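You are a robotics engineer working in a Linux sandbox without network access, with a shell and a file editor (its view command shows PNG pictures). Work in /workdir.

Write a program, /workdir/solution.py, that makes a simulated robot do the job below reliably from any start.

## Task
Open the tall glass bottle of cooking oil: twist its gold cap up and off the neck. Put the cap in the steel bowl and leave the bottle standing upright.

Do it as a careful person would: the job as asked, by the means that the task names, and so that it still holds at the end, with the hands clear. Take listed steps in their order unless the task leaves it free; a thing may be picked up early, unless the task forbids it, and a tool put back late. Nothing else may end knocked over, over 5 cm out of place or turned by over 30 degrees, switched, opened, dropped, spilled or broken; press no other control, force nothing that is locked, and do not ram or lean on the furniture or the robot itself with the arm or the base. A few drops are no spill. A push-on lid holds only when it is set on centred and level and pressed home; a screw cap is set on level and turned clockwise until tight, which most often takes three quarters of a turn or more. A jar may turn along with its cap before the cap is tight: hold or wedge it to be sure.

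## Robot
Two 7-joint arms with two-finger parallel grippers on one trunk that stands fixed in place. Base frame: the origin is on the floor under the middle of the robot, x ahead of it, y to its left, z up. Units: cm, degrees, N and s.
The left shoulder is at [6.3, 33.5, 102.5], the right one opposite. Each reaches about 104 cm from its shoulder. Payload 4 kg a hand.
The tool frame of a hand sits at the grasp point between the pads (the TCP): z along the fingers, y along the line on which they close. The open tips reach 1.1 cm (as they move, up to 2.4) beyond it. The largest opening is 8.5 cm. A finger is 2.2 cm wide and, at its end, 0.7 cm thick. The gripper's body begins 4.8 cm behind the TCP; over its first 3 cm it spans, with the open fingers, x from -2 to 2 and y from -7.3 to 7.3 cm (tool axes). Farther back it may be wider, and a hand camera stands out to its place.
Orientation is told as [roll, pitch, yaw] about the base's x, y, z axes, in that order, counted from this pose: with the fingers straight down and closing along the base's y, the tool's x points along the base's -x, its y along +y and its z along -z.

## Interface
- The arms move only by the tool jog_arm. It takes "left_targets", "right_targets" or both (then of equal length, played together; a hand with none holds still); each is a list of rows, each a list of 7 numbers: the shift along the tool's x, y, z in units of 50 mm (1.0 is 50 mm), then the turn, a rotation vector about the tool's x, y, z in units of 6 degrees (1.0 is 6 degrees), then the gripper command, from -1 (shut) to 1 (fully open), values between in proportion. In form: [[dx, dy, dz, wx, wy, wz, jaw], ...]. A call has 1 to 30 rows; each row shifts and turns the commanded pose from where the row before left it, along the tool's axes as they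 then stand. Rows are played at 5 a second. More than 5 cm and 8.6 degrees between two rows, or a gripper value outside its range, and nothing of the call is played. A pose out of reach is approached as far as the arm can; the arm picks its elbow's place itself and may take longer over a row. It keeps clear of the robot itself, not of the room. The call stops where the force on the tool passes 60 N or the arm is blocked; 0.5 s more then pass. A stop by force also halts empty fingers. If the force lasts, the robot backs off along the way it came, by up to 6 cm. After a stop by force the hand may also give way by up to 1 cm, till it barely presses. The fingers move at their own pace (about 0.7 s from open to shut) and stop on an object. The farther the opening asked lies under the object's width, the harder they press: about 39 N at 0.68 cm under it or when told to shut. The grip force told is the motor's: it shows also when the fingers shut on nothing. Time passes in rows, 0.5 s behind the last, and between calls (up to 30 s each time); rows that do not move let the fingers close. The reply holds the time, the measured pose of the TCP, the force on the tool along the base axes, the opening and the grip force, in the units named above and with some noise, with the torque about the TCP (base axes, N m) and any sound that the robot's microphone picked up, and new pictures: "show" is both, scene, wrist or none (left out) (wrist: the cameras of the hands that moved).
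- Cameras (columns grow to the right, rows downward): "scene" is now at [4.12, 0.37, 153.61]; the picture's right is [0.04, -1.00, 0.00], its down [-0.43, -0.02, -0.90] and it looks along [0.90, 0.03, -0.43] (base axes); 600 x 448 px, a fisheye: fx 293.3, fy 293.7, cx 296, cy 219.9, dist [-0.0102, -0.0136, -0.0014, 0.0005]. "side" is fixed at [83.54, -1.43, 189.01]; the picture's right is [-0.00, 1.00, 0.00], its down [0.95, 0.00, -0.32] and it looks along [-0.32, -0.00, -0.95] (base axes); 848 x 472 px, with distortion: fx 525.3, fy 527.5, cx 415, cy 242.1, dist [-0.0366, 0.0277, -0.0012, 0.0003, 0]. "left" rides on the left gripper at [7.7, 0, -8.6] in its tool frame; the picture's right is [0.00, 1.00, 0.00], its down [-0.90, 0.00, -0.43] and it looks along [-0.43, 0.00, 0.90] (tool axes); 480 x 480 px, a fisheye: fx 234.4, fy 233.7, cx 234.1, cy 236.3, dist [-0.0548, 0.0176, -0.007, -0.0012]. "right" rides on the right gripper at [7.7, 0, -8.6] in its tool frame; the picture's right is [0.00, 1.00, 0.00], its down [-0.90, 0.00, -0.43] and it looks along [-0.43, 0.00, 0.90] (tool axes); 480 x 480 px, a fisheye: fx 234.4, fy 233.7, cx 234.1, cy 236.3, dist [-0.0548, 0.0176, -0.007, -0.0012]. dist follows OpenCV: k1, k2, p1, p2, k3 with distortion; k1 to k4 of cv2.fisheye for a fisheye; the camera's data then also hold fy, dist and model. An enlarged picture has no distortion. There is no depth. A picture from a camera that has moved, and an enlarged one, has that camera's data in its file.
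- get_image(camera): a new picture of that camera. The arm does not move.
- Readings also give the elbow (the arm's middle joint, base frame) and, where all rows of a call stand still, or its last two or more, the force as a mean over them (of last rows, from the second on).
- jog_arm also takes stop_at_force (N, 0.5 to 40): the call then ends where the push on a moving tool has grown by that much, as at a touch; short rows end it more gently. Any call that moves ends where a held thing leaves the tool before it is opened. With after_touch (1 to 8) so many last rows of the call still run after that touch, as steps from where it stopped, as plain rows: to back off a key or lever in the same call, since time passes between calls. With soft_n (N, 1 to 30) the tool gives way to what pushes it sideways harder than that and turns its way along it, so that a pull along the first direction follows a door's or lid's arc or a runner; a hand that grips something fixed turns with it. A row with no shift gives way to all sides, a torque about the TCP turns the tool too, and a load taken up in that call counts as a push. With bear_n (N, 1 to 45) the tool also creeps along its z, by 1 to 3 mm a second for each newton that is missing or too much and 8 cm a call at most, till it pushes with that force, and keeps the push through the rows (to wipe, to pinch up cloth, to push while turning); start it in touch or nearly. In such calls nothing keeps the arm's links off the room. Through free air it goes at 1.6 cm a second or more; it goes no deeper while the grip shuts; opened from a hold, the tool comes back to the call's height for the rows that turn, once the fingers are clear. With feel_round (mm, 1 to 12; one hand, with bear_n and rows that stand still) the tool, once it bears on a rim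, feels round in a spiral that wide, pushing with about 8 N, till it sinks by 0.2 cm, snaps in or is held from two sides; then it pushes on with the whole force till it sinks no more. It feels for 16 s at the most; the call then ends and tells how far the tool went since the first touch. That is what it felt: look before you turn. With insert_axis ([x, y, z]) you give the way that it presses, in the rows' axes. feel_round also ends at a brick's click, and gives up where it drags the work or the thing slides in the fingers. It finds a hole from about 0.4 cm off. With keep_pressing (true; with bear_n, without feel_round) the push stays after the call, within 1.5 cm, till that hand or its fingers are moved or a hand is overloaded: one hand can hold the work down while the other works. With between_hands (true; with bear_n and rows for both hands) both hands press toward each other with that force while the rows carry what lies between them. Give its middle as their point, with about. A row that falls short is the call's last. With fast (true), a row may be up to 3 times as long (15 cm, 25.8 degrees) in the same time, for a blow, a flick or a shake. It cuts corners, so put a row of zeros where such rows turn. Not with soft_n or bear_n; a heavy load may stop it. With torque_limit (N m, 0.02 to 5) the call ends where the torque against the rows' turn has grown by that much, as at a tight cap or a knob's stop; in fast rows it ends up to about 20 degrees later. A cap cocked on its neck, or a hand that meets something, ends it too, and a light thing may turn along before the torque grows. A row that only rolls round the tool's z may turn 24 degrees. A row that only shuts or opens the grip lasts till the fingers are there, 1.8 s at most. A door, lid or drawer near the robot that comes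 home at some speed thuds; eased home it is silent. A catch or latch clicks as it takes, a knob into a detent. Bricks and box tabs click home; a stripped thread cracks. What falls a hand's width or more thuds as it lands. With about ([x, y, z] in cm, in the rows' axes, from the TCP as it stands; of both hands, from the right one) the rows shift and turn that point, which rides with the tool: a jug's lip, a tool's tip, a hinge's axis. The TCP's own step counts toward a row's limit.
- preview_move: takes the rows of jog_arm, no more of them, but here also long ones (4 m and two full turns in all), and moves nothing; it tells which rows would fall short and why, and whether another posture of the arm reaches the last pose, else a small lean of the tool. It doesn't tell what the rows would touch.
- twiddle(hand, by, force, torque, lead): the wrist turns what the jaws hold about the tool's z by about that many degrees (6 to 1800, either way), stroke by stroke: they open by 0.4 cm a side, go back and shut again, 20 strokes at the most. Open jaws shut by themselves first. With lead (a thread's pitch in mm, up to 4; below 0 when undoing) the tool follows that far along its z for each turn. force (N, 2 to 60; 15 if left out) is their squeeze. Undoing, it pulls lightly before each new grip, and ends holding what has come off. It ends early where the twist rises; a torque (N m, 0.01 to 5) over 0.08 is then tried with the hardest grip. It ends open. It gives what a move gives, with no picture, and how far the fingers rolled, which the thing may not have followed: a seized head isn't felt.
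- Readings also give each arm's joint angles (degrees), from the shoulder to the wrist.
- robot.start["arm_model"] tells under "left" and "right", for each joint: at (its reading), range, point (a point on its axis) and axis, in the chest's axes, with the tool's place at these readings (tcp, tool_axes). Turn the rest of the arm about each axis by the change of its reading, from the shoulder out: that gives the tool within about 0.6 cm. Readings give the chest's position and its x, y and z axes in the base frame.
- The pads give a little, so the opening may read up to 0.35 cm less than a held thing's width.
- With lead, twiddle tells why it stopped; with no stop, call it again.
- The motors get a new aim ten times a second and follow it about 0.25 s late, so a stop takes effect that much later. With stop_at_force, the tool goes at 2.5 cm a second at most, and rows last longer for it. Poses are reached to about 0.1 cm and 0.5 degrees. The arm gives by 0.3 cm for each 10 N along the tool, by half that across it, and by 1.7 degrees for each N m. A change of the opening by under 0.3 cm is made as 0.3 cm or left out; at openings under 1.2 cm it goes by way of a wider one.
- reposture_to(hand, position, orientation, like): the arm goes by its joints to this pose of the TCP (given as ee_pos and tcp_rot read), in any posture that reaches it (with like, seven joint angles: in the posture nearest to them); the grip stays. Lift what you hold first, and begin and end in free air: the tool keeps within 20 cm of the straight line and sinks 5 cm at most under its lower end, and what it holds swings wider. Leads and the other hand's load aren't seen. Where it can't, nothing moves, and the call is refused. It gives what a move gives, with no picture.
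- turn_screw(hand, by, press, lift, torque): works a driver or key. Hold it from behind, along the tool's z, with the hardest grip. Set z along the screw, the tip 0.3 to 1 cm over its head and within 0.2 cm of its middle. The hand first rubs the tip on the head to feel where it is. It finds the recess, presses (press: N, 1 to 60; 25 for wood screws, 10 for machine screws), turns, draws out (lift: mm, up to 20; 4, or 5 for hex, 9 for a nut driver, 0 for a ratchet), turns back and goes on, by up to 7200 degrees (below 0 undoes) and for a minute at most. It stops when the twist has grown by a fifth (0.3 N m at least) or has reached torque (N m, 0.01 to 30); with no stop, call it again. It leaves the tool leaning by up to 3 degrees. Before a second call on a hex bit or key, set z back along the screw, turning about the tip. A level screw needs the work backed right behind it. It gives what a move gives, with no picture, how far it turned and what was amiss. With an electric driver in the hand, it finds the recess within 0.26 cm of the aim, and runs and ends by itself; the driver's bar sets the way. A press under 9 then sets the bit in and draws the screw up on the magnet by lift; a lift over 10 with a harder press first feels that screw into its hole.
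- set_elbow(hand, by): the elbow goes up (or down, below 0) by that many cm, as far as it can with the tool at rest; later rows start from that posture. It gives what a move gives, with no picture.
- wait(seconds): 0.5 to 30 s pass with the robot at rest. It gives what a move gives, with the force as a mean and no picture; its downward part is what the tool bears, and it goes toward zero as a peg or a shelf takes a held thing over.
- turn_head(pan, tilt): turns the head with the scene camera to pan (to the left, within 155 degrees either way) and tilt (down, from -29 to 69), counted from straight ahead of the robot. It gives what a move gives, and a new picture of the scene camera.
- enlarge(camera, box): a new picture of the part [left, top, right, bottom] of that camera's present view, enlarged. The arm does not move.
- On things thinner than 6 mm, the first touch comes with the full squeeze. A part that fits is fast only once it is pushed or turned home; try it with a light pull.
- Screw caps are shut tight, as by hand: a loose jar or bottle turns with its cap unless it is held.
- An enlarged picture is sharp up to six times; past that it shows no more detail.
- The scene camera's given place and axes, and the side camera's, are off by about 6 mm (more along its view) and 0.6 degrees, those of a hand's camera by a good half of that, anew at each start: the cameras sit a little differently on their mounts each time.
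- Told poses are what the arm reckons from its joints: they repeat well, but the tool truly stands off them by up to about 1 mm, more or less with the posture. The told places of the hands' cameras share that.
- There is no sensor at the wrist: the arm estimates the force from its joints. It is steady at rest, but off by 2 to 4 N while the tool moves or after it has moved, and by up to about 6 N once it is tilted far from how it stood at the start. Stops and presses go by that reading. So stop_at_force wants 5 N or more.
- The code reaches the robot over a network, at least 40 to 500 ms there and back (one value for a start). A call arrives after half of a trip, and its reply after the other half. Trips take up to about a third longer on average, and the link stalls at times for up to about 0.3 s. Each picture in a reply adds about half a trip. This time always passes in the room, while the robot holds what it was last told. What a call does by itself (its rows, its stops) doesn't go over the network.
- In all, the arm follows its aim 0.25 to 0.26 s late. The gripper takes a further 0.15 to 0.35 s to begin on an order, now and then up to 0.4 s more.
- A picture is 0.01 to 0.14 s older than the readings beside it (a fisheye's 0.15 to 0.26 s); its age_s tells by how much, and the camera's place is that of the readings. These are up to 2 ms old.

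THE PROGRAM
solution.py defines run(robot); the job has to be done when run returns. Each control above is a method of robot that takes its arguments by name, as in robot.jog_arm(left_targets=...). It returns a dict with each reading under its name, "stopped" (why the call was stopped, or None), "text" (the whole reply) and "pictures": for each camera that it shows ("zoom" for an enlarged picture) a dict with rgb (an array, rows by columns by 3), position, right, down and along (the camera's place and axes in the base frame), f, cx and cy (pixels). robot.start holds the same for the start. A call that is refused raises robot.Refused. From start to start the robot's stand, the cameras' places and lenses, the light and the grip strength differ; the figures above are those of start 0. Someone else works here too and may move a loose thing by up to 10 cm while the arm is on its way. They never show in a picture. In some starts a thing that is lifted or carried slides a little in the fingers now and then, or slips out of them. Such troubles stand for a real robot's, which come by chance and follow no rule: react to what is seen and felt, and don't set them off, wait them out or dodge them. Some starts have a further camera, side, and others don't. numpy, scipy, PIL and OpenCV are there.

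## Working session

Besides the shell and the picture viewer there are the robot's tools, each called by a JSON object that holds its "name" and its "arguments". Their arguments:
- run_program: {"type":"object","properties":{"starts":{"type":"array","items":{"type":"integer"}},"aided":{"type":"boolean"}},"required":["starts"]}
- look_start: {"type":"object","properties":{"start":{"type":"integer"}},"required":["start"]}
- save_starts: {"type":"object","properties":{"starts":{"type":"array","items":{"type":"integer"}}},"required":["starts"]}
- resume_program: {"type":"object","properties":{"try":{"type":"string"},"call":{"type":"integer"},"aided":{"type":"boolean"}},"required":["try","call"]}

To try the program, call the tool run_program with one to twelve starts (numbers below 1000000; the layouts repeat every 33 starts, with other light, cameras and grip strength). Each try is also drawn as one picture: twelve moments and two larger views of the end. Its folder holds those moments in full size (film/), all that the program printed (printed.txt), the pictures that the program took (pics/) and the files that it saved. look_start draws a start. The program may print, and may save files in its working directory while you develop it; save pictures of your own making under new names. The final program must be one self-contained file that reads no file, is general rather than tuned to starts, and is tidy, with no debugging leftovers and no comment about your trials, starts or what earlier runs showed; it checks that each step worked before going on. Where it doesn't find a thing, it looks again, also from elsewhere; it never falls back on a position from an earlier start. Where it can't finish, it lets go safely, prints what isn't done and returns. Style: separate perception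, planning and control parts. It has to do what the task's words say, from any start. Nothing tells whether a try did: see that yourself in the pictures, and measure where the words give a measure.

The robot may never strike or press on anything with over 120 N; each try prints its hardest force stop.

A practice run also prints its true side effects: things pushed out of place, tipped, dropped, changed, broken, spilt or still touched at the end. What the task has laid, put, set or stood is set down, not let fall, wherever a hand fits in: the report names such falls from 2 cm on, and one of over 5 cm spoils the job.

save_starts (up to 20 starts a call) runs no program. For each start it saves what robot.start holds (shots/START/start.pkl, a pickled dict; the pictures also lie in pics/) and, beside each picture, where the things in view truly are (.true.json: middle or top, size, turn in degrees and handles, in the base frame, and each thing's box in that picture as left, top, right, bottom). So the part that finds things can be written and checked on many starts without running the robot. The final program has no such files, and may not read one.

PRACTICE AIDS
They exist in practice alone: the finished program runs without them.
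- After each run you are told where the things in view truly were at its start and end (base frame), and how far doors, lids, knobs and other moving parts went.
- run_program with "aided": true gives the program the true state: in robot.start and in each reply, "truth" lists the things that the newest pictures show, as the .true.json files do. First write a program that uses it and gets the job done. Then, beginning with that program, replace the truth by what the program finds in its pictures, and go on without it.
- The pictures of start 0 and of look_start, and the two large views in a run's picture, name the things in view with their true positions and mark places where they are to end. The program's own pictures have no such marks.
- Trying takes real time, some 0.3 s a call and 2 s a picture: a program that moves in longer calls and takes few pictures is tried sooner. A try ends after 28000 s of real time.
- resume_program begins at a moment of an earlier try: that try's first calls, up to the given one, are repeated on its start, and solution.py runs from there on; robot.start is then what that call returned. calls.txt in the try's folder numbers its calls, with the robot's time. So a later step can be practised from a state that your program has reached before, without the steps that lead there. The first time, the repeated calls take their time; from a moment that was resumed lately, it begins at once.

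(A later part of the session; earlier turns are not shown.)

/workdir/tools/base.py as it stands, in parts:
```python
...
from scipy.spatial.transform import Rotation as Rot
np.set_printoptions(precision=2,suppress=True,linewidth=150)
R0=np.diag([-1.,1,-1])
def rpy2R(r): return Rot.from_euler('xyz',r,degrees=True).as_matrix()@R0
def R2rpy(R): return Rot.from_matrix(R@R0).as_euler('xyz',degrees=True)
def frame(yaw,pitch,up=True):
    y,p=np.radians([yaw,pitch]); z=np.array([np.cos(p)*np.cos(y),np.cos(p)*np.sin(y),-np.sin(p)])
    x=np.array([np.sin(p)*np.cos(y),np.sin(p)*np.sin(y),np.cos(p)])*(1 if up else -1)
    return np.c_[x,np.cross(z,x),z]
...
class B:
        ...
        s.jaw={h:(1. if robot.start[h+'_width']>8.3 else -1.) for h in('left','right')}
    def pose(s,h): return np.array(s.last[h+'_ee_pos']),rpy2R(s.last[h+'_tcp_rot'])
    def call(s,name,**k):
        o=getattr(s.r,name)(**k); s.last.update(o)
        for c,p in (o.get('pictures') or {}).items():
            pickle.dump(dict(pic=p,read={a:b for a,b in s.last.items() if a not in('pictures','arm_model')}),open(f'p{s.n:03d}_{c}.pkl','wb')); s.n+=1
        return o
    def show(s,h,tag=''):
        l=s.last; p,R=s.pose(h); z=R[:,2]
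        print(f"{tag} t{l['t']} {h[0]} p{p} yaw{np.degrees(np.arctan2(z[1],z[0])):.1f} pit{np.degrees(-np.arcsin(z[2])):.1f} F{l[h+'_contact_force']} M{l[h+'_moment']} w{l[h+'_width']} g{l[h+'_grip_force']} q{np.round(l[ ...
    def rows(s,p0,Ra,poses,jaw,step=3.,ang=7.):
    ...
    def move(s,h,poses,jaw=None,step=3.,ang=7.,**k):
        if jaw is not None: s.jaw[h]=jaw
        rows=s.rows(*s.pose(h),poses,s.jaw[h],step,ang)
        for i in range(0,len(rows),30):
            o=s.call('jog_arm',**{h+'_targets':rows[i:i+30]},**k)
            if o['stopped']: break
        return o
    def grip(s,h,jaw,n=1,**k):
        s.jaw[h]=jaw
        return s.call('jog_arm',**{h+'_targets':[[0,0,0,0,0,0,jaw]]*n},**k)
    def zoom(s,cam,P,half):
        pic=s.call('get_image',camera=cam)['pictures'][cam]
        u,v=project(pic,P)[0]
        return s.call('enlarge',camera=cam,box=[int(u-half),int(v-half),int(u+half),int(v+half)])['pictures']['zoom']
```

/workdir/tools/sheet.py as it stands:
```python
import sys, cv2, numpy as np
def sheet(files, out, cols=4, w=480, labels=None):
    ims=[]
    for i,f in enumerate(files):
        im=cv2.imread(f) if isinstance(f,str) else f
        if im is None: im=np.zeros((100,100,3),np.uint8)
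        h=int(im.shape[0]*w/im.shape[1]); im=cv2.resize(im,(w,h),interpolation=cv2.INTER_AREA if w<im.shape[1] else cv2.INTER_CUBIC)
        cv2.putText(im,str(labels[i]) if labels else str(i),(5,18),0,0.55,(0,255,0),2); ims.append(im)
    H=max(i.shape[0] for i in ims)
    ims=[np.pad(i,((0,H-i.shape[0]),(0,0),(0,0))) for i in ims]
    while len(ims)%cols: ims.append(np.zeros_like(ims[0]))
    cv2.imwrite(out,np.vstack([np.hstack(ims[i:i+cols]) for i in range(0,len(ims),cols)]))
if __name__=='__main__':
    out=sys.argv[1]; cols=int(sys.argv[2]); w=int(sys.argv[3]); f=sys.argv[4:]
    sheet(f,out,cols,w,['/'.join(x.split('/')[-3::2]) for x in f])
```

```bash
cd /workdir && cat > exp2.py <<'E'
def run(robot):
    b=B(robot)
    c=np.array([81,-5,98.]); cap=np.array([81,-5,113.4])
    o=b.call('turn_head',pan=-5,tilt=35)
    RL=frame(0,3)
    b.call('reposture_to',hand='left',position=[56,8,106],orientation=list(R2rpy(RL)),like=[25,55,-35,108,-51,-95,32]); b.show('left','rep')
    b.move('left',[(np.array([62,-5,101.]),RL),(c-12*RL[:,2],RL)]); b.show('left','pre')
    b.move('left',[(c,RL)],step=1.5,show='wrist'); b.show('left','at')
    b.call('wait',seconds=.5); b.show('left','wait')
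    b.grip('left',-1); b.show('left','shut')
    b.call('wait',seconds=.5); b.show('left','wait')
    R=frame(10,25)
    b.call('reposture_to',hand='right',position=list(cap-24*R[:,2]),orientation=list(R2rpy(R)),like=[-5,35,-67,105,108,49,-78]); b.show('right','rep')
    b.move('right',[(cap-8*R[:,2],R)],jaw=0.4); b.show('right','pre')
    b.move('right',[(cap,R),(cap,frame(-10,25))],step=1.5,show='both'); b.show('right','at')
    for y in (10,30,45,60,30,-10):
        b.move('right',[(cap,frame(y,25))]); b.show('right','free')
    b.call('wait',seconds=.5); b.show('right','wait'); b.show('left')
    b.grip('right',-1); b.show('right','shut')
    b.call('wait',seconds=.5); b.show('right','wait'); b.show('left')
    b.zoom('right',cap,70)
    for y in (-6,0,10,30,45,60):
        o=b.move('right',[(cap+[0,0,(y+10)/360*.25],frame(y,25))],ang=4); b.show('right','turn'); b.show('left')
    print(o['text'][-300:])
    b.zoom('right',cap,70)
    b.zoom('scene',cap-[0,0,6],50)
    b.grip('right',0.2); b.show('right','open')
    b.call('wait',seconds=.5); b.show('right','wait'); b.show('left')
    print(b.last['truth'])
E
cat tools/base.py exp2.py > solution.py
```

```text
(no output)
```

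{"name": "run_program", "arguments": {"starts": [0], "aided": true}}

```text
start 0: the program ran to its end; ended at 68 s after 33 calls; force stops 0; side effects: olive oil bottle is still touched; picture: runs/004_start0/film.png
truly, at the start (base frame, cm): canola oil bottle middle [81.0, -5.0, 99.4], turned 180.0 degrees
truly, at the end (base frame, cm): canola oil bottle middle [81.0, -5.0, 99.4], turned -180.0 degrees; lid middle [81.0, -5.0, 113.2], turned -110.0 degrees; steel bowl middle [68.0, -19.0, 88.2], turned 180.0 degrees; washing machine stop cock middle [107.0, 12.0, 99.7], turned to 90.0 degrees (shut 0.0, open 90.0); washing machine program dial middle [55.6, -1.5, 77.6], turned to -0.0 degrees (shut 0.0, open 315.0); washing machine soap drawer middle [64.7, 16.5, 77.0], slid to 0.0 (shut 0.0, open 20.0); duster middle [104.8, -8.4, 140.1], its own corners [[112.7, 1.4, 140.1], [97.9, 1.9, 140.1], [97.3, -17.8, 140.2], [112.0, -18.2, 140.3]], 100% lying open
truly, parts that move: washing machine program dial turns from 0 (shut) to 315 (open) degrees: -0 at the start, -0 to -0 on the way, -0 at the end; washing machine soap drawer slides from 0 (shut) to 200 (open) mm: 0 at the start, 0 to 0 on the way, 0 at the end; washing machine stop cock turns from 0 (shut) to 90 (open) degrees: 90 at the start, 90 to 90 on the way, 90 at the end
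0.92 -4.99 98.08] yaw0.0 pit3.6 F[-0.7, 0.5, -4.7] M[0.2, -0.5, -0.01] w6.12 g38.7 q[38, 61, -6, 76, -50, -59, 36] e[36, 11, 123] 
turn t63.3 r p[ 80.91  -5.   113.61] yaw60.1 pit24.9 F[-0.6, 0.5, 7.2] M[-0.4, -0.42, -0.14] w3.2 g38.3 q[-19, 70, -95, 53, 46, 47, 32] e[43, -47, 117] 
 t63.3 l p[80.89 -5.01 98.09] yaw0.0 pit3.6 F[-0.1, -1.0, -4.7] M[0.2, -0.5, 0.12] w6.12 g38.9 q[38, 61, -6, 76, -50, -59, 36] e[36, 11, 123] 
 angles: [-19.3, 70.0, -95.0, 52.6, 46.3, 47.0, 32.5]
right_elbow: [42.69, -47.21, 117.49]
right joints allow a turn about the tool's z of: [250.0, -150.0]
chest position: [-0.02, 0.01, 102.49]
chest axes: [[1.0, 0.0, 0.0002], [0.0, 1.0, -0.0001], [-0.0002, 0.0001, 1.0]]
head pan, tilt: [-5.0, 35.0]
open t66.7 r p[ 80.91  -4.98 113.6 ] yaw60.1 pit25.0 F[-1.7, -1.0, 0.5] M[-0.16, -0.03, -0.09] w5.08 g0.1 q[-19, 70, -95, 53, 46, 47, 32] e[43, -47, 118] 
wait t68.0 r p[ 80.9   -4.98 113.62] yaw59.9 pit25.0 F[-1.9, -0.9, 0.5] M[-0.17, -0.04, -0.11] w5.08 g0.1 q[-19, 70, -95, 53, 46, 47, 32] e[43, -47, 118] 
 t68.0 l p[80.91 -4.97 98.08] yaw-0.1 pit3.6 F[-0.9, 0.4, -4.7] M[0.09, -0.43, 0.06] w6.12 g38.3 q[37, 61, -6, 76, -49, -59, 36] e[36, 11, 123] 
[{'name': 'canola oil bottle', 'centre': [81.0, -5.0, 99.4], 'size': [6.2, 6.2, 28.8], 'yaw': -180.0, 'tilt': 0, 'foot_top_z': [85.0, 113.8]}, {'name': 'lid', 'centre': [81.0, -5.0, 113.2], 'size': [3.3, 3.3, 2.0], 'yaw': -110.0, 'tilt': 0, 'foot_top_z': [112.2, 114.2]}, {'name': 'steel bowl', 'centre': [68.0, -19.0, 88.2], 'size': [18.0, 17.5, 6.5], 'yaw': 180.0, 'tilt': 0, 'foot_top_z': [85.0, 91.5]}, {'name': 'washing machine stop cock', 'centre': [107.0, 12.0, 99.7], 'handles': [[106.9, 12.0, 99.1]], 'moves': 'turns', 'axis': [-1.0, 0.0, 0.0], 'pivot': [110.0, 12.0, 102.5], 'now': 90.0, 'shut_open': [0.0, 90.0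]}, {'name': 'washing machine program dial', 'centre': [55.6, -1.5, 77.6], 'handles': [[55.4, -1.5, 77.6]], 'moves': 'turns', 'axis': [1.0, 0.0, 0.0], 'pivot': [56.6, -1.5, 77.6], 'now': -0.0, 'shut_open': [0.0, 315.0]}, {'name': 'washing machine soap drawer', 'centre': [64.7, 16.5, 77.0], 'handles': [[54.2, 17.0, 75.1]], 'moves': 'slides', 'axis': [-1.0, 0.0, 0.0], 'now': 0.0, 'shut_open': [0.0, 20.0]}, {'name': 'duster', 'centre': [104.8, -8.4, 140.1], 'corners': [[112.0, -18.2, 140.3], [112.7, 1.4, 140.1], [97.9, 1.9, 140.1], [97.3, -17.8, 140.2]], 'top_z': 140.3, 'own_corners': [[112.7, 1.4, 140.1], [97.9, 1.9, 140.1], [97.3, -17.8, 140.2], [112.0, -18.2, 140.3]], 'lies_open': 1.0}]
```

```bash
cd /workdir && head -29 runs/004_start0/printed.txt | cut -c1-190; python3 tools/sheet.py viz/a.png 3 500 runs/004_start0/pics/*zoom*.png $(ls runs/004_start0/pics/*.png | grep -v -e zoom -e 000_ | sed -n '2,4p')
```

```text
rep t12.1 l p[ 56.02   8.02 106.02] yaw0.1 pit3.2 F[0.7, -1.3, -4.5] M[0.06, -0.5, 0.29] w8.53 g0.1 q[44, 33, -12, 131, -54, -82, 17] e[23, 17, 138] 
pre t14.7 l p[69.01 -5.07 98.6 ] yaw-0.1 pit2.7 F[0.0, -2.1, -5.4] M[-0.07, -0.78, 0.36] w8.53 g0.0 q[44, 55, -10, 96, -52, -74, 28] e[31, 10, 127] 
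at t17.2 l p[80.97 -4.91 98.05] yaw0.1 pit3.1 F[0.3, -0.4, -5.2] M[-0.04, -0.66, 0.04] w8.53 g0.1 q[37, 61, -6, 76, -49, -59, 35] e[36, 11, 123] 
wait t18.6 l p[80.92 -4.94 98.08] yaw0.0 pit3.1 F[0.1, -0.4, -5.4] M[-0.04, -0.67, 0.04] w8.53 g0.1 q[38, 61, -6, 76, -49, -59, 35] e[36, 11, 123] 
shut t20.4 l p[80.92 -4.96 98.08] yaw0.0 pit3.2 F[0.0, 0.4, -4.7] M[0.17, -0.6, 0.0] w6.16 g38.7 q[38, 61, -6, 76, -49, -59, 35] e[36, 11, 123] 
wait t21.6 l p[80.91 -4.97 98.09] yaw0.0 pit3.2 F[0.0, 0.5, -4.7] M[0.2, -0.61, 0.02] w6.16 g38.4 q[38, 61, -6, 76, -49, -59, 35] e[36, 11, 123] 
rep t34.1 r p[ 59.64  -8.8  123.49] yaw9.8 pit25.2 F[-0.6, -1.2, 0.2] M[-0.01, 0.27, 0.07] w8.53 g0.0 q[-28, 15, -79, 100, 81, 43, -81] e[14, -39, 143] 
pre t36.2 r p[ 73.79  -6.22 116.82] yaw10.4 pit24.8 F[-1.4, 0.5, 2.1] M[-0.18, 0.3, -0.13] w5.9 g0.0 q[-8, 37, -63, 87, 101, 46, -85] e[30, -38, 137] 
at t38.7 r p[ 81.06  -5.08 113.48] yaw-9.9 pit25.1 F[-0.3, 0.5, 0.3] M[-0.1, 0.09, -0.11] w5.9 g0.2 q[13, 49, -51, 63, 102, 66, -87] e[37, -27, 130] 
free t40.6 r p[ 80.95  -4.88 113.47] yaw9.6 pit24.9 F[-2.1, 1.4, 0.1] M[-0.24, 0.05, -0.08] w5.9 g0.0 q[-2, 46, -59, 75, 104, 45, -80] e[36, -35, 132] 
free t42.2 r p[ 80.99  -4.97 113.41] yaw30.2 pit25.1 F[1.6, 0.0, 0.4] M[-0.27, 0.22, 0.06] w5.9 g0.1 q[-16, 49, -66, 76, 86, 24, -47] e[36, -42, 131] 
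free t43.7 r p[ 81.02  -5.   113.37] yaw44.7 pit24.9 F[-2.6, 0.9, -0.9] M[-0.16, -0.2, -0.39] w5.9 g0.1 q[-22, 64, -89, 68, 72, 34, -6] e[41, -48, 121] 
free t45.2 r p[ 81.01  -5.02 113.34] yaw60.3 pit24.7 F[-0.4, 0.7, 1.5] M[-0.35, 0.16, -0.06] w5.9 g0.2 q[-18, 75, -106, 53, 59, 51, 28] e[44, -47, 114] 
free t47.2 r p[ 80.99  -5.03 113.36] yaw30.0 pit25.4 F[-2.2, 2.1, 0.9] M[-0.37, 0.21, -0.36] w5.9 g0.1 q[-8, 41, -44, 76, 58, 12, -32] e[33, -38, 135] 
free t49.6 r p[ 81.04  -4.96 113.56] yaw-10.2 pit24.8 F[-0.9, 1.7, 1.2] M[-0.12, 0.26, -0.21] w5.9 g0.1 q[41, 41, 13, 64, 59, 38, -81] e[27, -15, 134] 
wait t50.9 r p[ 81.01  -5.03 113.45] yaw-10.2 pit24.7 F[-0.3, 1.4, 1.1] M[-0.17, 0.33, -0.25] w5.9 g0.2 q[41, 41, 13, 65, 59, 38, -82] e[27, -15, 134] 
 t50.9 l p[80.94 -5.   98.08] yaw0.0 pit3.2 F[1.0, -0.5, -3.8] M[0.2, -0.49, -0.02] w6.16 g38.0 q[38, 61, -6, 76, -49, -59, 35] e[36, 11, 123] 
shut t52.9 r p[ 81.02  -4.96 113.45] yaw-10.1 pit24.7 F[-0.1, 1.5, 0.5] M[-0.15, 0.2, -0.19] w3.2 g38.3 q[40, 40, 11, 65, 61, 39, -82] e[27, -16, 134] 
wait t54.2 r p[ 81.02  -4.96 113.45] yaw-10.1 pit24.7 F[0.0, 1.5, 0.7] M[-0.14, 0.23, -0.18] w3.2 g38.4 q[40, 40, 11, 65, 61, 39, -82] e[27, -16, 134] 
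 t54.2 l p[80.94 -5.01 98.08] yaw-0.1 pit3.2 F[0.9, -1.5, -3.5] M[0.21, -0.45, 0.05] w6.16 g38.8 q[38, 61, -6, 76, -49, -59, 35] e[36, 11, 123] 
turn t56.0 r p[ 81.03  -4.96 113.46] yaw-6.6 pit24.8 F[0.3, 0.0, 0.5] M[0.11, -0.06, -0.18] w3.2 g38.0 q[39, 39, 11, 68, 62, 34, -82] e[27, -17, 135] 
 t56.0 l p[80.94 -4.99 98.08] yaw0.6 pit3.2 F[1.3, -1.5, -4.1] M[0.27, -0.6, 0.34] w6.16 g38.3 q[38, 62, -6, 76, -50, -59, 36] e[36, 11, 123] 
turn t57.2 r p[ 81.03  -4.98 113.47] yaw-0.0 pit24.8 F[1.4, 2.5, 0.9] M[-0.25, -0.11, -0.46] w3.2 g38.8 q[36, 36, 10, 72, 64, 25, -80] e[26, -19, 136] 
 t57.2 l p[80.94 -5.   98.08] yaw0.5 pit3.2 F[1.1, -1.0, -4.4] M[0.23, -0.58, 0.22] w6.16 g38.8 q[38, 62, -6, 76, -50, -59, 36] e[36, 11, 123] 
turn t58.5 r p[ 81.    -5.05 113.48] yaw10.3 pit24.8 F[0.8, 1.5, 2.2] M[-0.29, -0.01, -0.19] w3.2 g38.4 q[29, 33, 6, 77, 64, 12, -72] e[26, -22, 138] 
 t58.5 l p[80.93 -5.02 98.09] yaw0.2 pit3.1 F[0.2, -1.8, -3.8] M[0.16, -0.66, 0.17] w6.16 g38.0 q[38, 62, -6, 76, -50, -59, 36] e[36, 11, 123] 
turn t60.3 r p[ 80.98  -5.02 113.54] yaw30.0 pit25.1 F[0.3, 2.0, 4.2] M[-0.59, -0.03, -0.23] w3.2 g38.9 q[-8, 40, -43, 76, 56, 11, -31] e[32, -37, 135] 
 t60.3 l p[80.92 -5.01 98.09] yaw0.0 pit3.4 F[-0.3, 0.0, -5.1] M[0.28, -0.71, 0.05] w6.12 g38.1 q[38, 61, -6, 76, -49, -59, 36] e[36, 11, 123] 
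turn t61.8 r p[ 80.98  -4.95 113.58] yaw45.1 pit25.0 F[-0.3, -0.4, 6.9] M[-0.51, -0.04, -0.03] w3.2 g38.4 q[-21, 58, -77, 68, 52, 26, 4] e[39, -47, 125] 
```

View /workdir/viz/a.png

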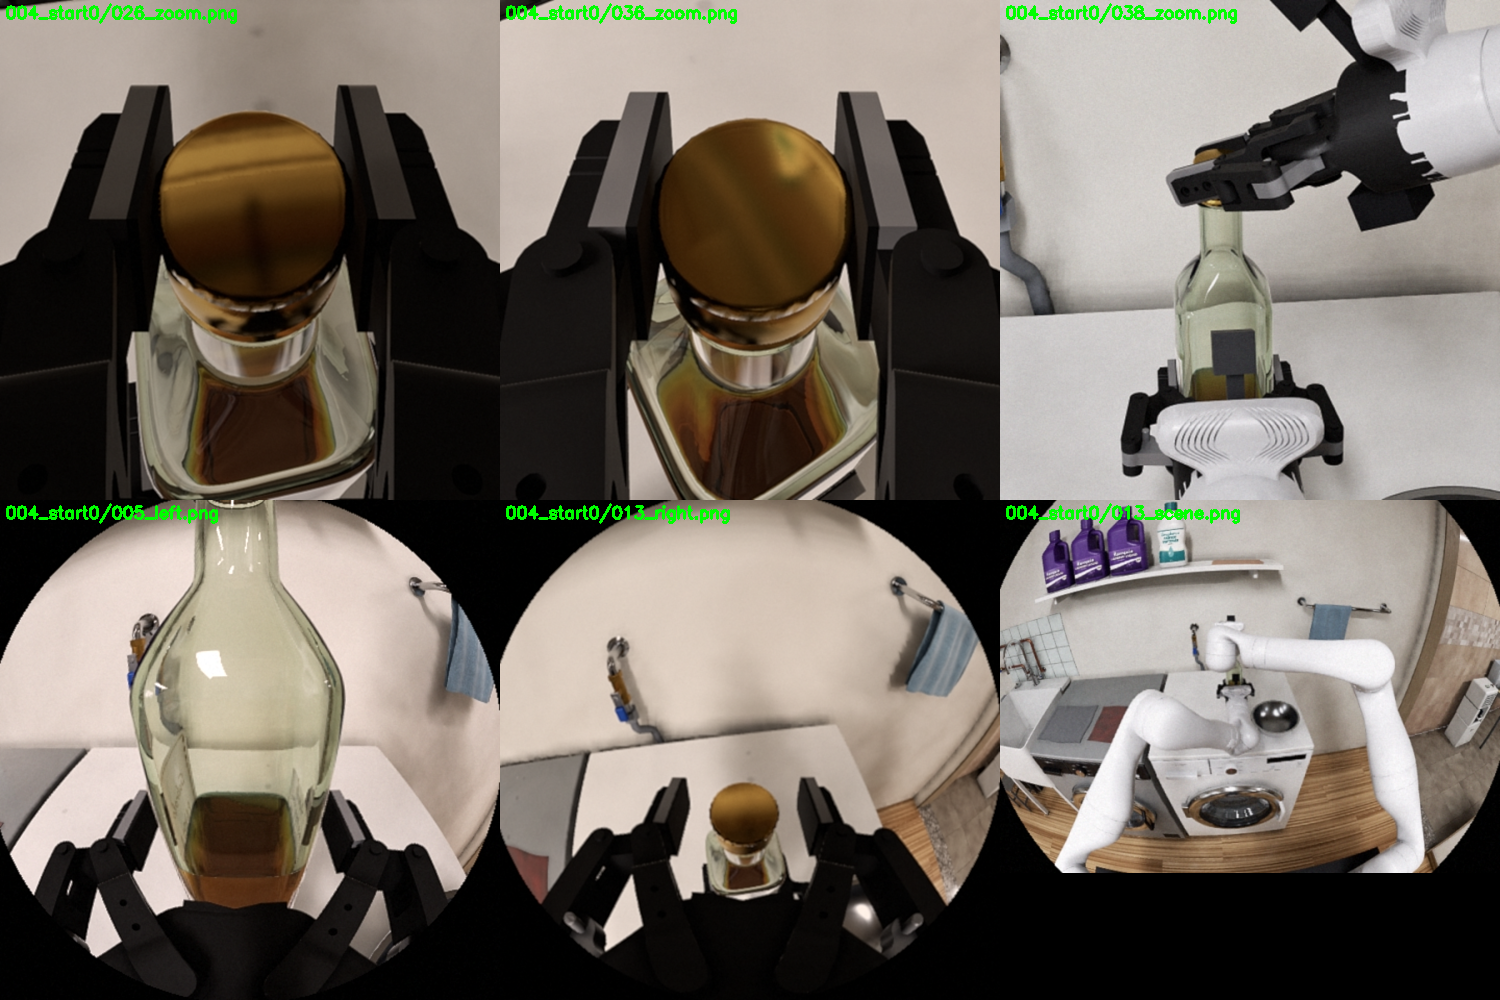

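```bash
cd /workdir && cat > exp3.py <<'E'
def lid(b):
    b.call('get_image',camera='right')
    print('   ',[(t['name'][:3],t['centre'],t['yaw'],t['tilt']) for t in b.last['truth'] if t['name'] in('lid','canola oil bottle')])
def run(robot):
    b=B(robot); b.jaw={'left':-1,'right':.2}
    cap=np.array([81,-5,113.5])
    for k in range(12):
        b.move('right',[(cap,frame(y,25)) for y in (45,30,10,-10)]); b.show('right',f'{k} back')
        b.grip('right',-1); b.show('right','shut')
        b.move('right',[(cap+[0,0,(y+10)/360*.4],frame(y,25)) for y in (10,30,45,60)],ang=5); b.show('right','turn'); lid(b)
        p,R=b.pose('right'); f0=b.last['right_contact_force'][2]; l0=b.last['left_contact_force'][2]
        b.move('right',[(p+[0,0,.4],R)],step=.15); b.show('right','pull'); print('   df',b.last['right_contact_force'][2]-f0,b.last['left_contact_force'][2]-l0); lid(b)
        if b.last['right_contact_force'][2]-f0>-4:
            b.move('right',[(p+[0,0,1.0],R)],step=.15,stop_at_force=8); b.show('right','pull2'); lid(b)
            b.zoom('scene',cap,25)
            if not b.last['stopped']:
                b.move('right',[(p+[0,0,4.0],R)],step=.3,stop_at_force=8); b.show('right','pull3'); lid(b)
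                b.zoom('scene',cap,25); b.zoom('right',cap,90)
                return
        b.move('right',[(p,R)],step=.15)
        b.grip('right',.2); cap[2]+=.07
E
cat tools/base.py exp3.py > solution.py; tail -2 runs/004_start0/calls.txt
```

```text
32 66.7 s jog_arm
33 68.0 s wait
```

{"name": "resume_program", "arguments": {"try": "runs/004_start0", "call": 33, "aided": true}}

```text
start 0: the program ran to its end; ended at 87 s after 16 calls; force stops 0; side effects: olive oil bottle is still touched; olive oil bottle/cap is still touched; picture: runs/005_start0/film.png
truly, at the start (base frame, cm): canola oil bottle middle [81.0, -5.0, 99.4], turned 180.0 degrees
truly, at the end (base frame, cm): canola oil bottle middle [81.3, -5.0, 100.8], turned -180.0 degrees; lid middle [81.6, -5.2, 114.7], turned -41.0 degrees; steel bowl middle [68.0, -19.0, 88.2], turned 180.0 degrees; washing machine stop cock middle [107.0, 12.0, 99.7], turned to 90.0 degrees (shut 0.0, open 90.0); washing machine program dial middle [55.6, -1.5, 77.6], turned to -0.0 degrees (shut 0.0, open 315.0); duster middle [104.8, -8.4, 140.1], its own corners [[112.7, 1.4, 140.1], [97.9, 1.9, 140.1], [97.3, -17.8, 140.2], [112.0, -18.2, 140.3]], 100% lying open; washing machine soap drawer middle [64.7, 16.5, 77.0], slid to 0.0 (shut 0.0, open 20.0)
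truly, parts that move: washing machine program dial turns from 0 (shut) to 315 (open) degrees: -0 at the start, -0 to -0 on the way, -0 at the end; washing machine soap drawer slides from 0 (shut) to 200 (open) mm: 0 at the start, 0 to 0 on the way, 0 at the end; washing machine stop cock turns from 0 (shut) to 90 (open) degrees: 90 at the start, 90 to 90 on the way, 90 at the end
0 back t71.5 r p[ 81.13  -5.14 112.97] yaw-9.5 pit25.7 F[1.4, 0.1, 1.8] M[0.02, 0.48, -0.11] w5.08 g0.1 q[44, 41, 20, 65, 52, 35, -78] e[26, -14, 134] 
shut t73.5 r p[ 81.13  -5.06 112.88] yaw-9.7 pit26.0 F[1.3, 3.0, 0.9] M[-0.12, 0.3, -0.27] w3.17 g39.5 q[44, 41, 19, 64, 51, 36, -77] e[26, -14, 134] 
turn t77.2 r p[ 80.98  -4.85 113.18] yaw59.9 pit25.2 F[-2.3, 1.6, -8.3] M[-0.31, 0.15, 0.03] w3.17 g38.7 q[-19, 68, -91, 53, 41, 45, 34] e[42, -47, 119] 
    [('can', [81.1, -5.0, 99.5], 180.0, 1), ('lid', [81.0, -5.1, 113.5], -40.0, 1)]
pull t78.9 r p[ 80.98  -4.93 113.49] yaw59.8 pit25.2 F[-2.3, 1.6, -10.9] M[-0.23, 0.16, 0.08] w3.17 g39.2 q[-19, 68, -91, 53, 41, 46, 34] e[42, -47, 119] 
   df -2.5999999999999996 1.4999999999999998
    [('can', [81.2, -5.0, 99.8], 180.0, 1), ('lid', [81.0, -5.1, 113.8], -40.0, 1)]
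pull2 t81.0 r p[ 81.04  -4.89 114.  ] yaw60.1 pit25.2 F[-2.7, 2.0, -15.4] M[-0.17, 0.09, 0.07] w3.17 g38.6 q[-19, 68, -91, 51, 41, 46, 35] e[42, -47, 119] 
    [('can', [81.2, -5.0, 100.4], -180.0, 1), ('lid', [81.0, -5.1, 114.3], -40.0, 1)]
pull3 t85.5 r p[ 81.62  -5.04 114.58] yaw61.1 pit25.8 F[-0.2, 1.0, -8.7] M[-0.31, -0.03, -0.1] w3.17 g38.8 q[-17, 68, -90, 46, 38, 50, 35] e[43, -46, 119] stopped in row 11 (right hand): the arm was blocked; the commanded pose is now the measured one
    [('can', [81.3, -5.0, 100.8], -180.0, 2), ('lid', [81.6, -5.3, 114.7], -40.0, 2)]
```

```bash
cd /workdir && python3 - <<'E'
s=open('tools/base.py').read()
s=s.replace("    def pose(s,h):","        s.cmd={h:s.pose(h) for h in('left','right')}\n    def pose(s,h):")
s=s.replace("""        o=getattr(s.r,name)(**k); s.last.update(o)
""","""        o=getattr(s.r,name)(**k); s.last.update(o)
        if name=='reposture_to': s.cmd[k['hand']]=(np.array(k['position'],float),rpy2R(k['orientation']))
        extra=[l for l in o.get('text','').split('\\n') if l and not l.startswith(('t:','left','right','chest','head'))]
        if extra: print('   NOTE',extra)
""")
s=s.replace("rows=s.rows(*s.pose(h),poses,s.jaw[h],step,ang)","rows=s.rows(*s.cmd[h],poses,s.jaw[h],step,ang); s.cmd[h]=poses[-1]")
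s=s.replace("            if o['stopped']: break","            if o['stopped']: s.cmd[h]=s.pose(h); break")
s=s.replace("p{p} yaw","p{p} d{p-s.cmd[h][0]} yaw")
s=s.replace(""" q{np.round(l[h+'_joint angles']).astype(int).tolist()} e{np.round(l[h+'_elbow']).astype(int).tolist()} """," q{np.round(l[h+'_joint angles'][2:]).astype(int).tolist()} ")
s=s.replace("linewidth=150","linewidth=150,formatter={'float':lambda v:'%.2f'%v}")
open('tools/base.py','w').write(s)
E
cat > exp4.py <<'E'
def lid(b):
    b.call('get_image',camera='right')
    print('   ',[(t['name'][:3],t['centre'],t['yaw'],t['tilt']) for t in b.last['truth'] if t['name'] in('lid','canola oil bottle')],b.last['left_ee_pos'],b.last['left_contact_force'],b.last['left_width'])
def run(robot):
    b=B(robot)
    c=np.array([81,-5,98.]); cap=np.array([81,-5,113.4])
    o=b.call('turn_head',pan=-5,tilt=35)
    RL=frame(0,3)
    b.call('reposture_to',hand='left',position=[56,8,106],orientation=list(R2rpy(RL)),like=[25,55,-35,108,-51,-95,32])
    b.move('left',[(np.array([62,-5,101.]),RL),(c-12*RL[:,2],RL)])
    b.move('left',[(c,RL)],step=1.5); b.show('left','at')
    b.grip('left',-1); b.show('left','shut')
    R=frame(10,25)
    b.call('reposture_to',hand='right',position=list(cap-24*R[:,2]),orientation=list(R2rpy(R)),like=[-5,35,-67,105,108,49,-78])
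    b.move('right',[(cap-8*R[:,2],R)],jaw=0.3)
    b.move('right',[(cap,R)],step=1.5); b.show('right','at')
    for k in range(7):
        b.move('right',[(cap,frame(-10,25))]); b.show('right',f'{k} back')
        b.grip('right',-1); b.show('right','shut')
        b.move('right',[(cap+[0,0,(y+10)/360*.3],frame(y,25)) for y in (10,30,45,60)],ang=5); b.show('right','turn'); lid(b)
        b.grip('right',.3); b.show('right','open'); cap[2]+=.06
    lid(b); b.zoom('scene',cap,25)
E
cat tools/base.py exp4.py > solution.py
```

```text
(no output)
```

{"name": "run_program", "arguments": {"starts": [0], "aided": true}}

```text
start 0: the program ran to its end; ended at 111 s after 46 calls; force stops 0; side effects: olive oil bottle is still touched; picture: runs/006_start0/film.png
truly, at the start (base frame, cm): canola oil bottle middle [81.0, -5.0, 99.4], turned 180.0 degrees
truly, at the end (base frame, cm): canola oil bottle middle [80.9, -5.0, 99.4], turned -180.0 degrees; lid middle [81.0, -5.1, 113.4], turned -44.0 degrees; steel bowl middle [68.0, -19.0, 88.2], turned 180.0 degrees; washing machine stop cock middle [107.0, 12.0, 99.7], turned to 90.0 degrees (shut 0.0, open 90.0); washing machine program dial middle [55.6, -1.5, 77.6], turned to -0.0 degrees (shut 0.0, open 315.0); washing machine soap drawer middle [64.7, 16.5, 77.0], slid to 0.0 (shut 0.0, open 20.0); duster middle [104.8, -8.4, 140.1], its own corners [[112.7, 1.4, 140.1], [97.9, 1.9, 140.1], [97.3, -17.8, 140.2], [112.0, -18.2, 140.3]], 100% lying open
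truly, parts that move: washing machine program dial turns from 0 (shut) to 315 (open) degrees: -0 at the start, -0 to -0 on the way, -0 at the end; washing machine soap drawer slides from 0 (shut) to 200 (open) mm: 0 at the start, 0 to 0 on the way, 0 at the end; washing machine stop cock turns from 0 (shut) to 90 (open) degrees: 90 at the start, 90 to 90 on the way, 90 at the end
.1 F[-1.0, 0.9, 1.7] M[-0.48, 0.18, 0.0] w5.62 g0.2 q[-84, 52, 31, 43, 40] 
4 back t81.2 r p[80.99 -5.04 113.44] d[-0.01 -0.04 -0.20] yaw-9.8 pit25.0 F[0.3, 1.1, -0.3] M[-0.21, 0.15, -0.18] w5.62 g0.1 q[42, 66, 27, 29, -64] 
shut t83.3 r p[80.98 -5.03 113.43] d[-0.02 -0.03 -0.21] yaw-10.0 pit25.0 F[0.4, 0.9, -0.1] M[-0.21, 0.18, -0.17] w3.2 g38.2 q[42, 66, 27, 29, -64] 
turn t86.9 r p[80.93 -4.95 113.51] d[-0.07 0.05 -0.19] yaw60.1 pit24.8 F[-0.8, 1.1, 3.4] M[-0.44, 0.17, -0.11] w3.2 g39.0 q[-79, 53, 24, 42, 42] 
   NOTE ['taken']
    [('can', [80.9, -5.1, 99.4], -180.0, 0), ('lid', [80.9, -5.1, 113.5], 173.0, 0)] [80.98, -5.03, 98.02] [-0.7, -0.7, -3.1] 6.12
open t88.8 r p[81.03 -5.00 113.38] d[0.03 0.00 -0.32] yaw60.0 pit24.9 F[-1.2, -0.5, 1.3] M[-0.32, 0.15, -0.09] w5.62 g0.0 q[-79, 52, 24, 42, 42] 
5 back t92.3 r p[81.02 -5.03 113.45] d[0.02 -0.03 -0.25] yaw-9.8 pit25.3 F[-0.7, 1.3, 1.8] M[-0.05, 0.42, -0.09] w5.62 g0.1 q[42, 65, 26, 29, -62] 
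shut t93.8 r p[81.01 -5.03 113.42] d[0.01 -0.03 -0.28] yaw-9.8 pit25.3 F[-1.1, 0.8, 1.9] M[-0.03, 0.41, -0.07] w3.2 g38.7 q[42, 65, 26, 29, -62] 
turn t97.5 r p[80.94 -4.94 113.49] d[-0.06 0.06 -0.27] yaw60.0 pit24.5 F[0.0, 1.5, 1.8] M[-0.38, 0.09, -0.07] w3.2 g39.1 q[-79, 53, 24, 41, 43] 
   NOTE ['taken']
    [('can', [80.9, -5.0, 99.4], -180.0, 0), ('lid', [80.9, -5.1, 113.5], -117.0, 1)] [80.98, -5.02, 98.01] [1.6, -0.9, -5.4] 6.12
open t99.2 r p[81.00 -5.06 113.35] d[0.00 -0.06 -0.41] yaw60.0 pit24.7 F[0.5, 1.3, 0.5] M[-0.31, 0.07, -0.07] w5.54 g0.1 q[-79, 53, 24, 42, 43] 
6 back t102.5 r p[81.04 -5.00 113.43] d[0.04 0.00 -0.33] yaw-9.8 pit25.4 F[1.2, 0.4, 3.3] M[0.01, 0.64, -0.11] w5.54 g0.1 q[42, 65, 26, 29, -63] 
shut t104.1 r p[81.03 -5.00 113.41] d[0.03 0.00 -0.35] yaw-9.9 pit25.3 F[0.8, 0.5, 3.5] M[0.0, 0.64, -0.11] w3.2 g39.0 q[42, 65, 26, 29, -63] 
turn t107.9 r p[80.94 -5.00 113.51] d[-0.06 0.00 -0.31] yaw60.2 pit24.6 F[-2.3, 1.5, 4.1] M[-0.55, 0.12, -0.26] w3.2 g38.7 q[-79, 53, 24, 42, 43] 
   NOTE ['taken']
    [('can', [80.9, -5.0, 99.4], -180.0, 0), ('lid', [81.0, -5.1, 113.5], -46.0, 1)] [80.98, -5.03, 98.01] [1.6, -2.4, -4.9] 6.12
open t109.6 r p[81.01 -5.00 113.40] d[0.01 0.00 -0.42] yaw60.2 pit24.6 F[-0.2, 0.5, 2.5] M[-0.48, 0.24, 0.11] w5.54 g0.0 q[-79, 53, 24, 42, 43] 
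   NOTE ['taken']
    [('can', [80.9, -5.0, 99.4], -180.0, 0), ('lid', [81.0, -5.1, 113.4], -44.0, 0)] [80.98, -5.01, 98.01] [0.9, -2.4, -5.0] 6.12
   NOTE ['taken']
   NOTE ['7.63 times; it has an f, cx and cy of its own']
```

```bash
cd /workdir && grep -v NOTE runs/006_start0/printed.txt | head -23 | cut -c1-170; python3 tools/sheet.py viz/a.png 3 500 runs/006_start0/pics/*zoom*.png runs/005_start0/pics/*zoom*.png; sed -i "s/if not l.startswith/XX/; s/not l.startswith(('t:',/'times; it has' not in l and not l.startswith(('taken','t:',/" tools/base.py
```

```text
at t17.1 l p[81.04 -4.95 97.97] d[0.04 0.05 -0.03] yaw0.1 pit2.9 F[-0.2, 0.0, -5.6] M[-0.04, -0.76, -0.03] w8.53 g0.1 q[-6, 76, -49, -60, 35] 
shut t19.0 l p[80.98 -5.00 98.04] d[-0.02 0.00 0.04] yaw0.0 pit2.9 F[0.4, -0.3, -5.6] M[-0.03, -0.73, -0.01] w6.12 g38.6 q[-6, 76, -49, -60, 35] 
at t35.3 r p[81.00 -5.01 113.33] d[0.00 -0.01 -0.07] yaw9.8 pit25.2 F[-0.8, 0.9, 0.8] M[-0.21, 0.19, -0.19] w5.51 g0.1 q[-58, 75, 104, 44, -80] 
0 back t36.8 r p[80.98 -4.99 113.46] d[-0.02 0.01 0.06] yaw-10.0 pit25.2 F[0.2, 0.6, -0.9] M[-0.1, 0.04, -0.06] w5.51 g0.1 q[-52, 63, 103, 67, -87] 
shut t38.5 r p[80.99 -4.98 113.43] d[-0.01 0.02 0.03] yaw-9.9 pit25.2 F[0.6, 1.4, -1.0] M[-0.05, -0.03, -0.04] w3.2 g39.2 q[-52, 63, 103, 67, -87] 
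turn t42.2 r p[80.92 -4.96 113.59] d[-0.08 0.04 0.13] yaw59.7 pit24.8 F[1.0, 1.2, 2.2] M[-0.26, 0.13, 0.11] w3.2 g38.8 q[-104, 53, 58, 50, 28] 
    [('can', [81.0, -5.0, 99.4], -180.0, 0), ('lid', [81.0, -5.1, 113.2], -110.0, 0)] [80.96, -5.01, 98.04] [0.4, -0.7, -3.6] 6.12
open t44.2 r p[80.97 -5.00 113.38] d[-0.03 0.00 -0.08] yaw59.9 pit24.8 F[-1.9, 1.2, -0.8] M[-0.21, -0.09, -0.36] w5.62 g0.1 q[-104, 53, 58, 50, 28] 
1 back t48.2 r p[81.03 -4.98 113.30] d[0.03 0.02 -0.16] yaw-9.9 pit25.1 F[0.5, 0.6, 0.9] M[-0.12, 0.35, -0.14] w5.62 g0.0 q[7, 64, 64, 40, -83] 
shut t50.5 r p[81.02 -4.96 113.28] d[0.02 0.04 -0.18] yaw-10.0 pit25.2 F[0.5, 0.9, 0.9] M[-0.1, 0.32, -0.14] w3.17 g38.5 q[7, 64, 64, 40, -83] 
turn t54.3 r p[80.93 -5.03 113.48] d[-0.07 -0.03 -0.04] yaw60.3 pit24.9 F[-4.0, 2.5, 1.7] M[-0.45, 0.19, -0.26] w3.17 g39.0 q[-96, 52, 48, 48, 32] 
    [('can', [81.0, -5.1, 99.4], 180.0, 0), ('lid', [80.9, -5.1, 113.3], -40.0, 0)] [80.98, -5.12, 98.04] [1.4, -4.4, -3.9] 6.12
open t56.0 r p[81.03 -5.08 113.37] d[0.03 -0.08 -0.15] yaw60.3 pit25.0 F[-1.5, -1.9, 1.4] M[-0.26, 0.03, -0.08] w5.54 g0.0 q[-96, 52, 48, 48, 32] 
2 back t59.3 r p[81.02 -5.05 113.39] d[0.02 -0.05 -0.13] yaw-9.9 pit25.1 F[-0.9, -0.3, 2.6] M[0.03, 0.44, 0.06] w5.54 g0.1 q[24, 65, 48, 34, -76] 
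shut t61.4 r p[81.01 -5.01 113.40] d[0.01 -0.01 -0.12] yaw-9.9 pit25.1 F[-1.3, 0.0, 2.2] M[0.01, 0.33, 0.04] w3.17 g37.8 q[24, 65, 48, 34, -76] 
turn t65.0 r p[80.88 -4.88 113.56] d[-0.12 0.12 -0.02] yaw60.0 pit24.8 F[-2.6, 1.4, 4.7] M[-0.46, 0.21, -0.17] w3.17 g38.4 q[-89, 53, 39, 44, 36] 
    [('can', [80.9, -5.1, 99.4], 180.0, 0), ('lid', [80.9, -5.1, 113.4], 30.0, 0)] [80.96, -5.04, 98.02] [0.0, -2.1, -3.7] 6.12
open t67.0 r p[81.00 -5.03 113.35] d[0.00 -0.03 -0.23] yaw59.9 pit24.7 F[-2.6, -0.3, 2.8] M[-0.48, 0.13, -0.19] w5.54 g0.0 q[-89, 53, 39, 44, 36] 
3 back t70.3 r p[81.03 -5.02 113.40] d[0.03 -0.02 -0.18] yaw-9.8 pit25.2 F[-0.6, -0.8, 2.8] M[0.09, 0.47, 0.1] w5.54 g0.1 q[35, 65, 35, 30, -69] 
shut t72.3 r p[81.03 -5.01 113.41] d[0.03 -0.01 -0.17] yaw-9.9 pit25.2 F[-0.3, -1.6, 2.6] M[0.09, 0.45, 0.12] w3.2 g38.4 q[36, 65, 35, 31, -69] 
turn t76.0 r p[80.94 -4.94 113.60] d[-0.06 0.06 -0.04] yaw60.1 pit24.6 F[-1.8, 2.4, 2.3] M[-0.21, -0.02, -0.05] w3.2 g38.3 q[-84, 53, 31, 43, 40] 
    [('can', [80.9, -5.1, 99.4], 180.0, 0), ('lid', [80.9, -5.1, 113.5], 100.0, 1)] [80.97, -5.04, 98.02] [0.7, -0.7, -3.4] 6.12
open t77.9 r p[81.02 -5.06 113.40] d[0.02 -0.06 -0.24] yaw60.1 pit25.1 F[-1.0, 0.9, 1.7] M[-0.48, 0.18, 0.0] w5.62 g0.2 q[-84, 52, 31, 43, 40] 
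```

View /workdir/viz/a.png

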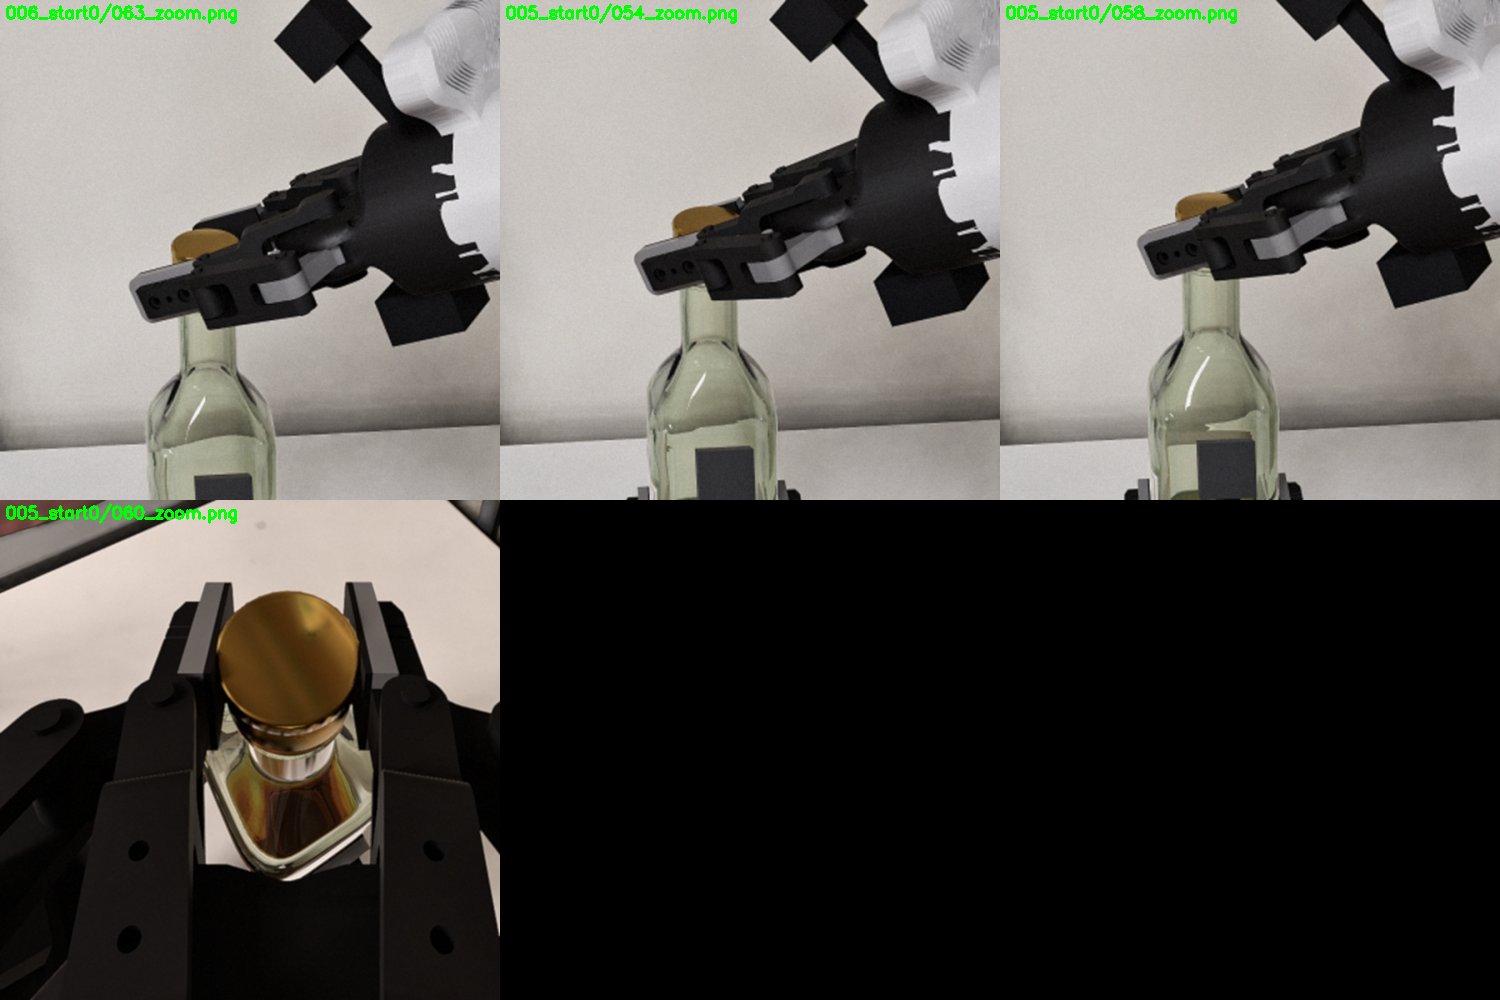

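```bash
cd /workdir && cat > exp5.py <<'E'
def lid(b):
    b.call('get_image',camera='right')
    print('   ',[(t['name'][:3],t['centre'],t['yaw'],t['tilt']) for t in b.last['truth'] if t['name'] in('lid','canola oil bottle','steel bowl')],b.last['left_ee_pos'],b.last['left_contact_force'],b.last['left_width'])
def run(robot):
    b=B(robot); b.jaw={'left':-1,'right':.3}
    b.show('right','start')
    for v,n in ((0,1),(.0008,30),(.004,30),(-.004,30),(-.0008,30),(.02,1),(-.02,1)):
        for k in range(2):
            b.call('jog_arm',right_targets=[[v,0,0,0,0,0,.3]]*n); print(v,n,b.pose('right')[0])
    b.cmd['right']=b.pose('right')
    b.grip('right',-1); b.show('right','shut'); lid(b)
    p,R=b.pose('right')
    for dz in (.5,1,1.5,2,3.5):
        b.move('right',[(p+[0,0,dz],R)],step=.25); b.show('right','lift'); lid(b)
    b.zoom('scene',p,25); b.zoom('right',p,100)
    bowl=np.array([68,-19,85.])
    b.move('right',[(np.array([76,-13,116.]),frame(45,30)),(bowl+[0,0,24],frame(30,55)),(bowl+[0,0,12],frame(20,80))],show='both'); b.show('right','over'); lid(b)
    b.move('right',[(bowl+[0,0,5],frame(20,80))],step=1.5); b.show('right','in'); lid(b)
    b.move('right',[(bowl+[0,0,1],frame(20,80))],step=.2,stop_at_force=5); b.show('right','touch'); lid(b)
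    b.zoom('scene',bowl,50)
    b.grip('right',.2); b.show('right','open'); lid(b)
    b.move('right',[(bowl+[0,0,12],frame(20,80))],step=1.5); b.show('right','up'); lid(b)
    b.zoom('right',bowl,100)
    b.grip('left',1); p,R=b.pose('left'); b.cmd['left']=(p,R); b.move('left',[(p-15*R[:,2],R)],step=1.5); lid(b)
    b.zoom('scene',[81,-5,100],50)
E
cat tools/base.py exp5.py > solution.py; tail -5 runs/006_start0/calls.txt
```

```text
42 108.1 s get_image
43 109.6 s jog_arm
44 109.8 s get_image
45 110.2 s get_image
46 110.5 s enlarge
```

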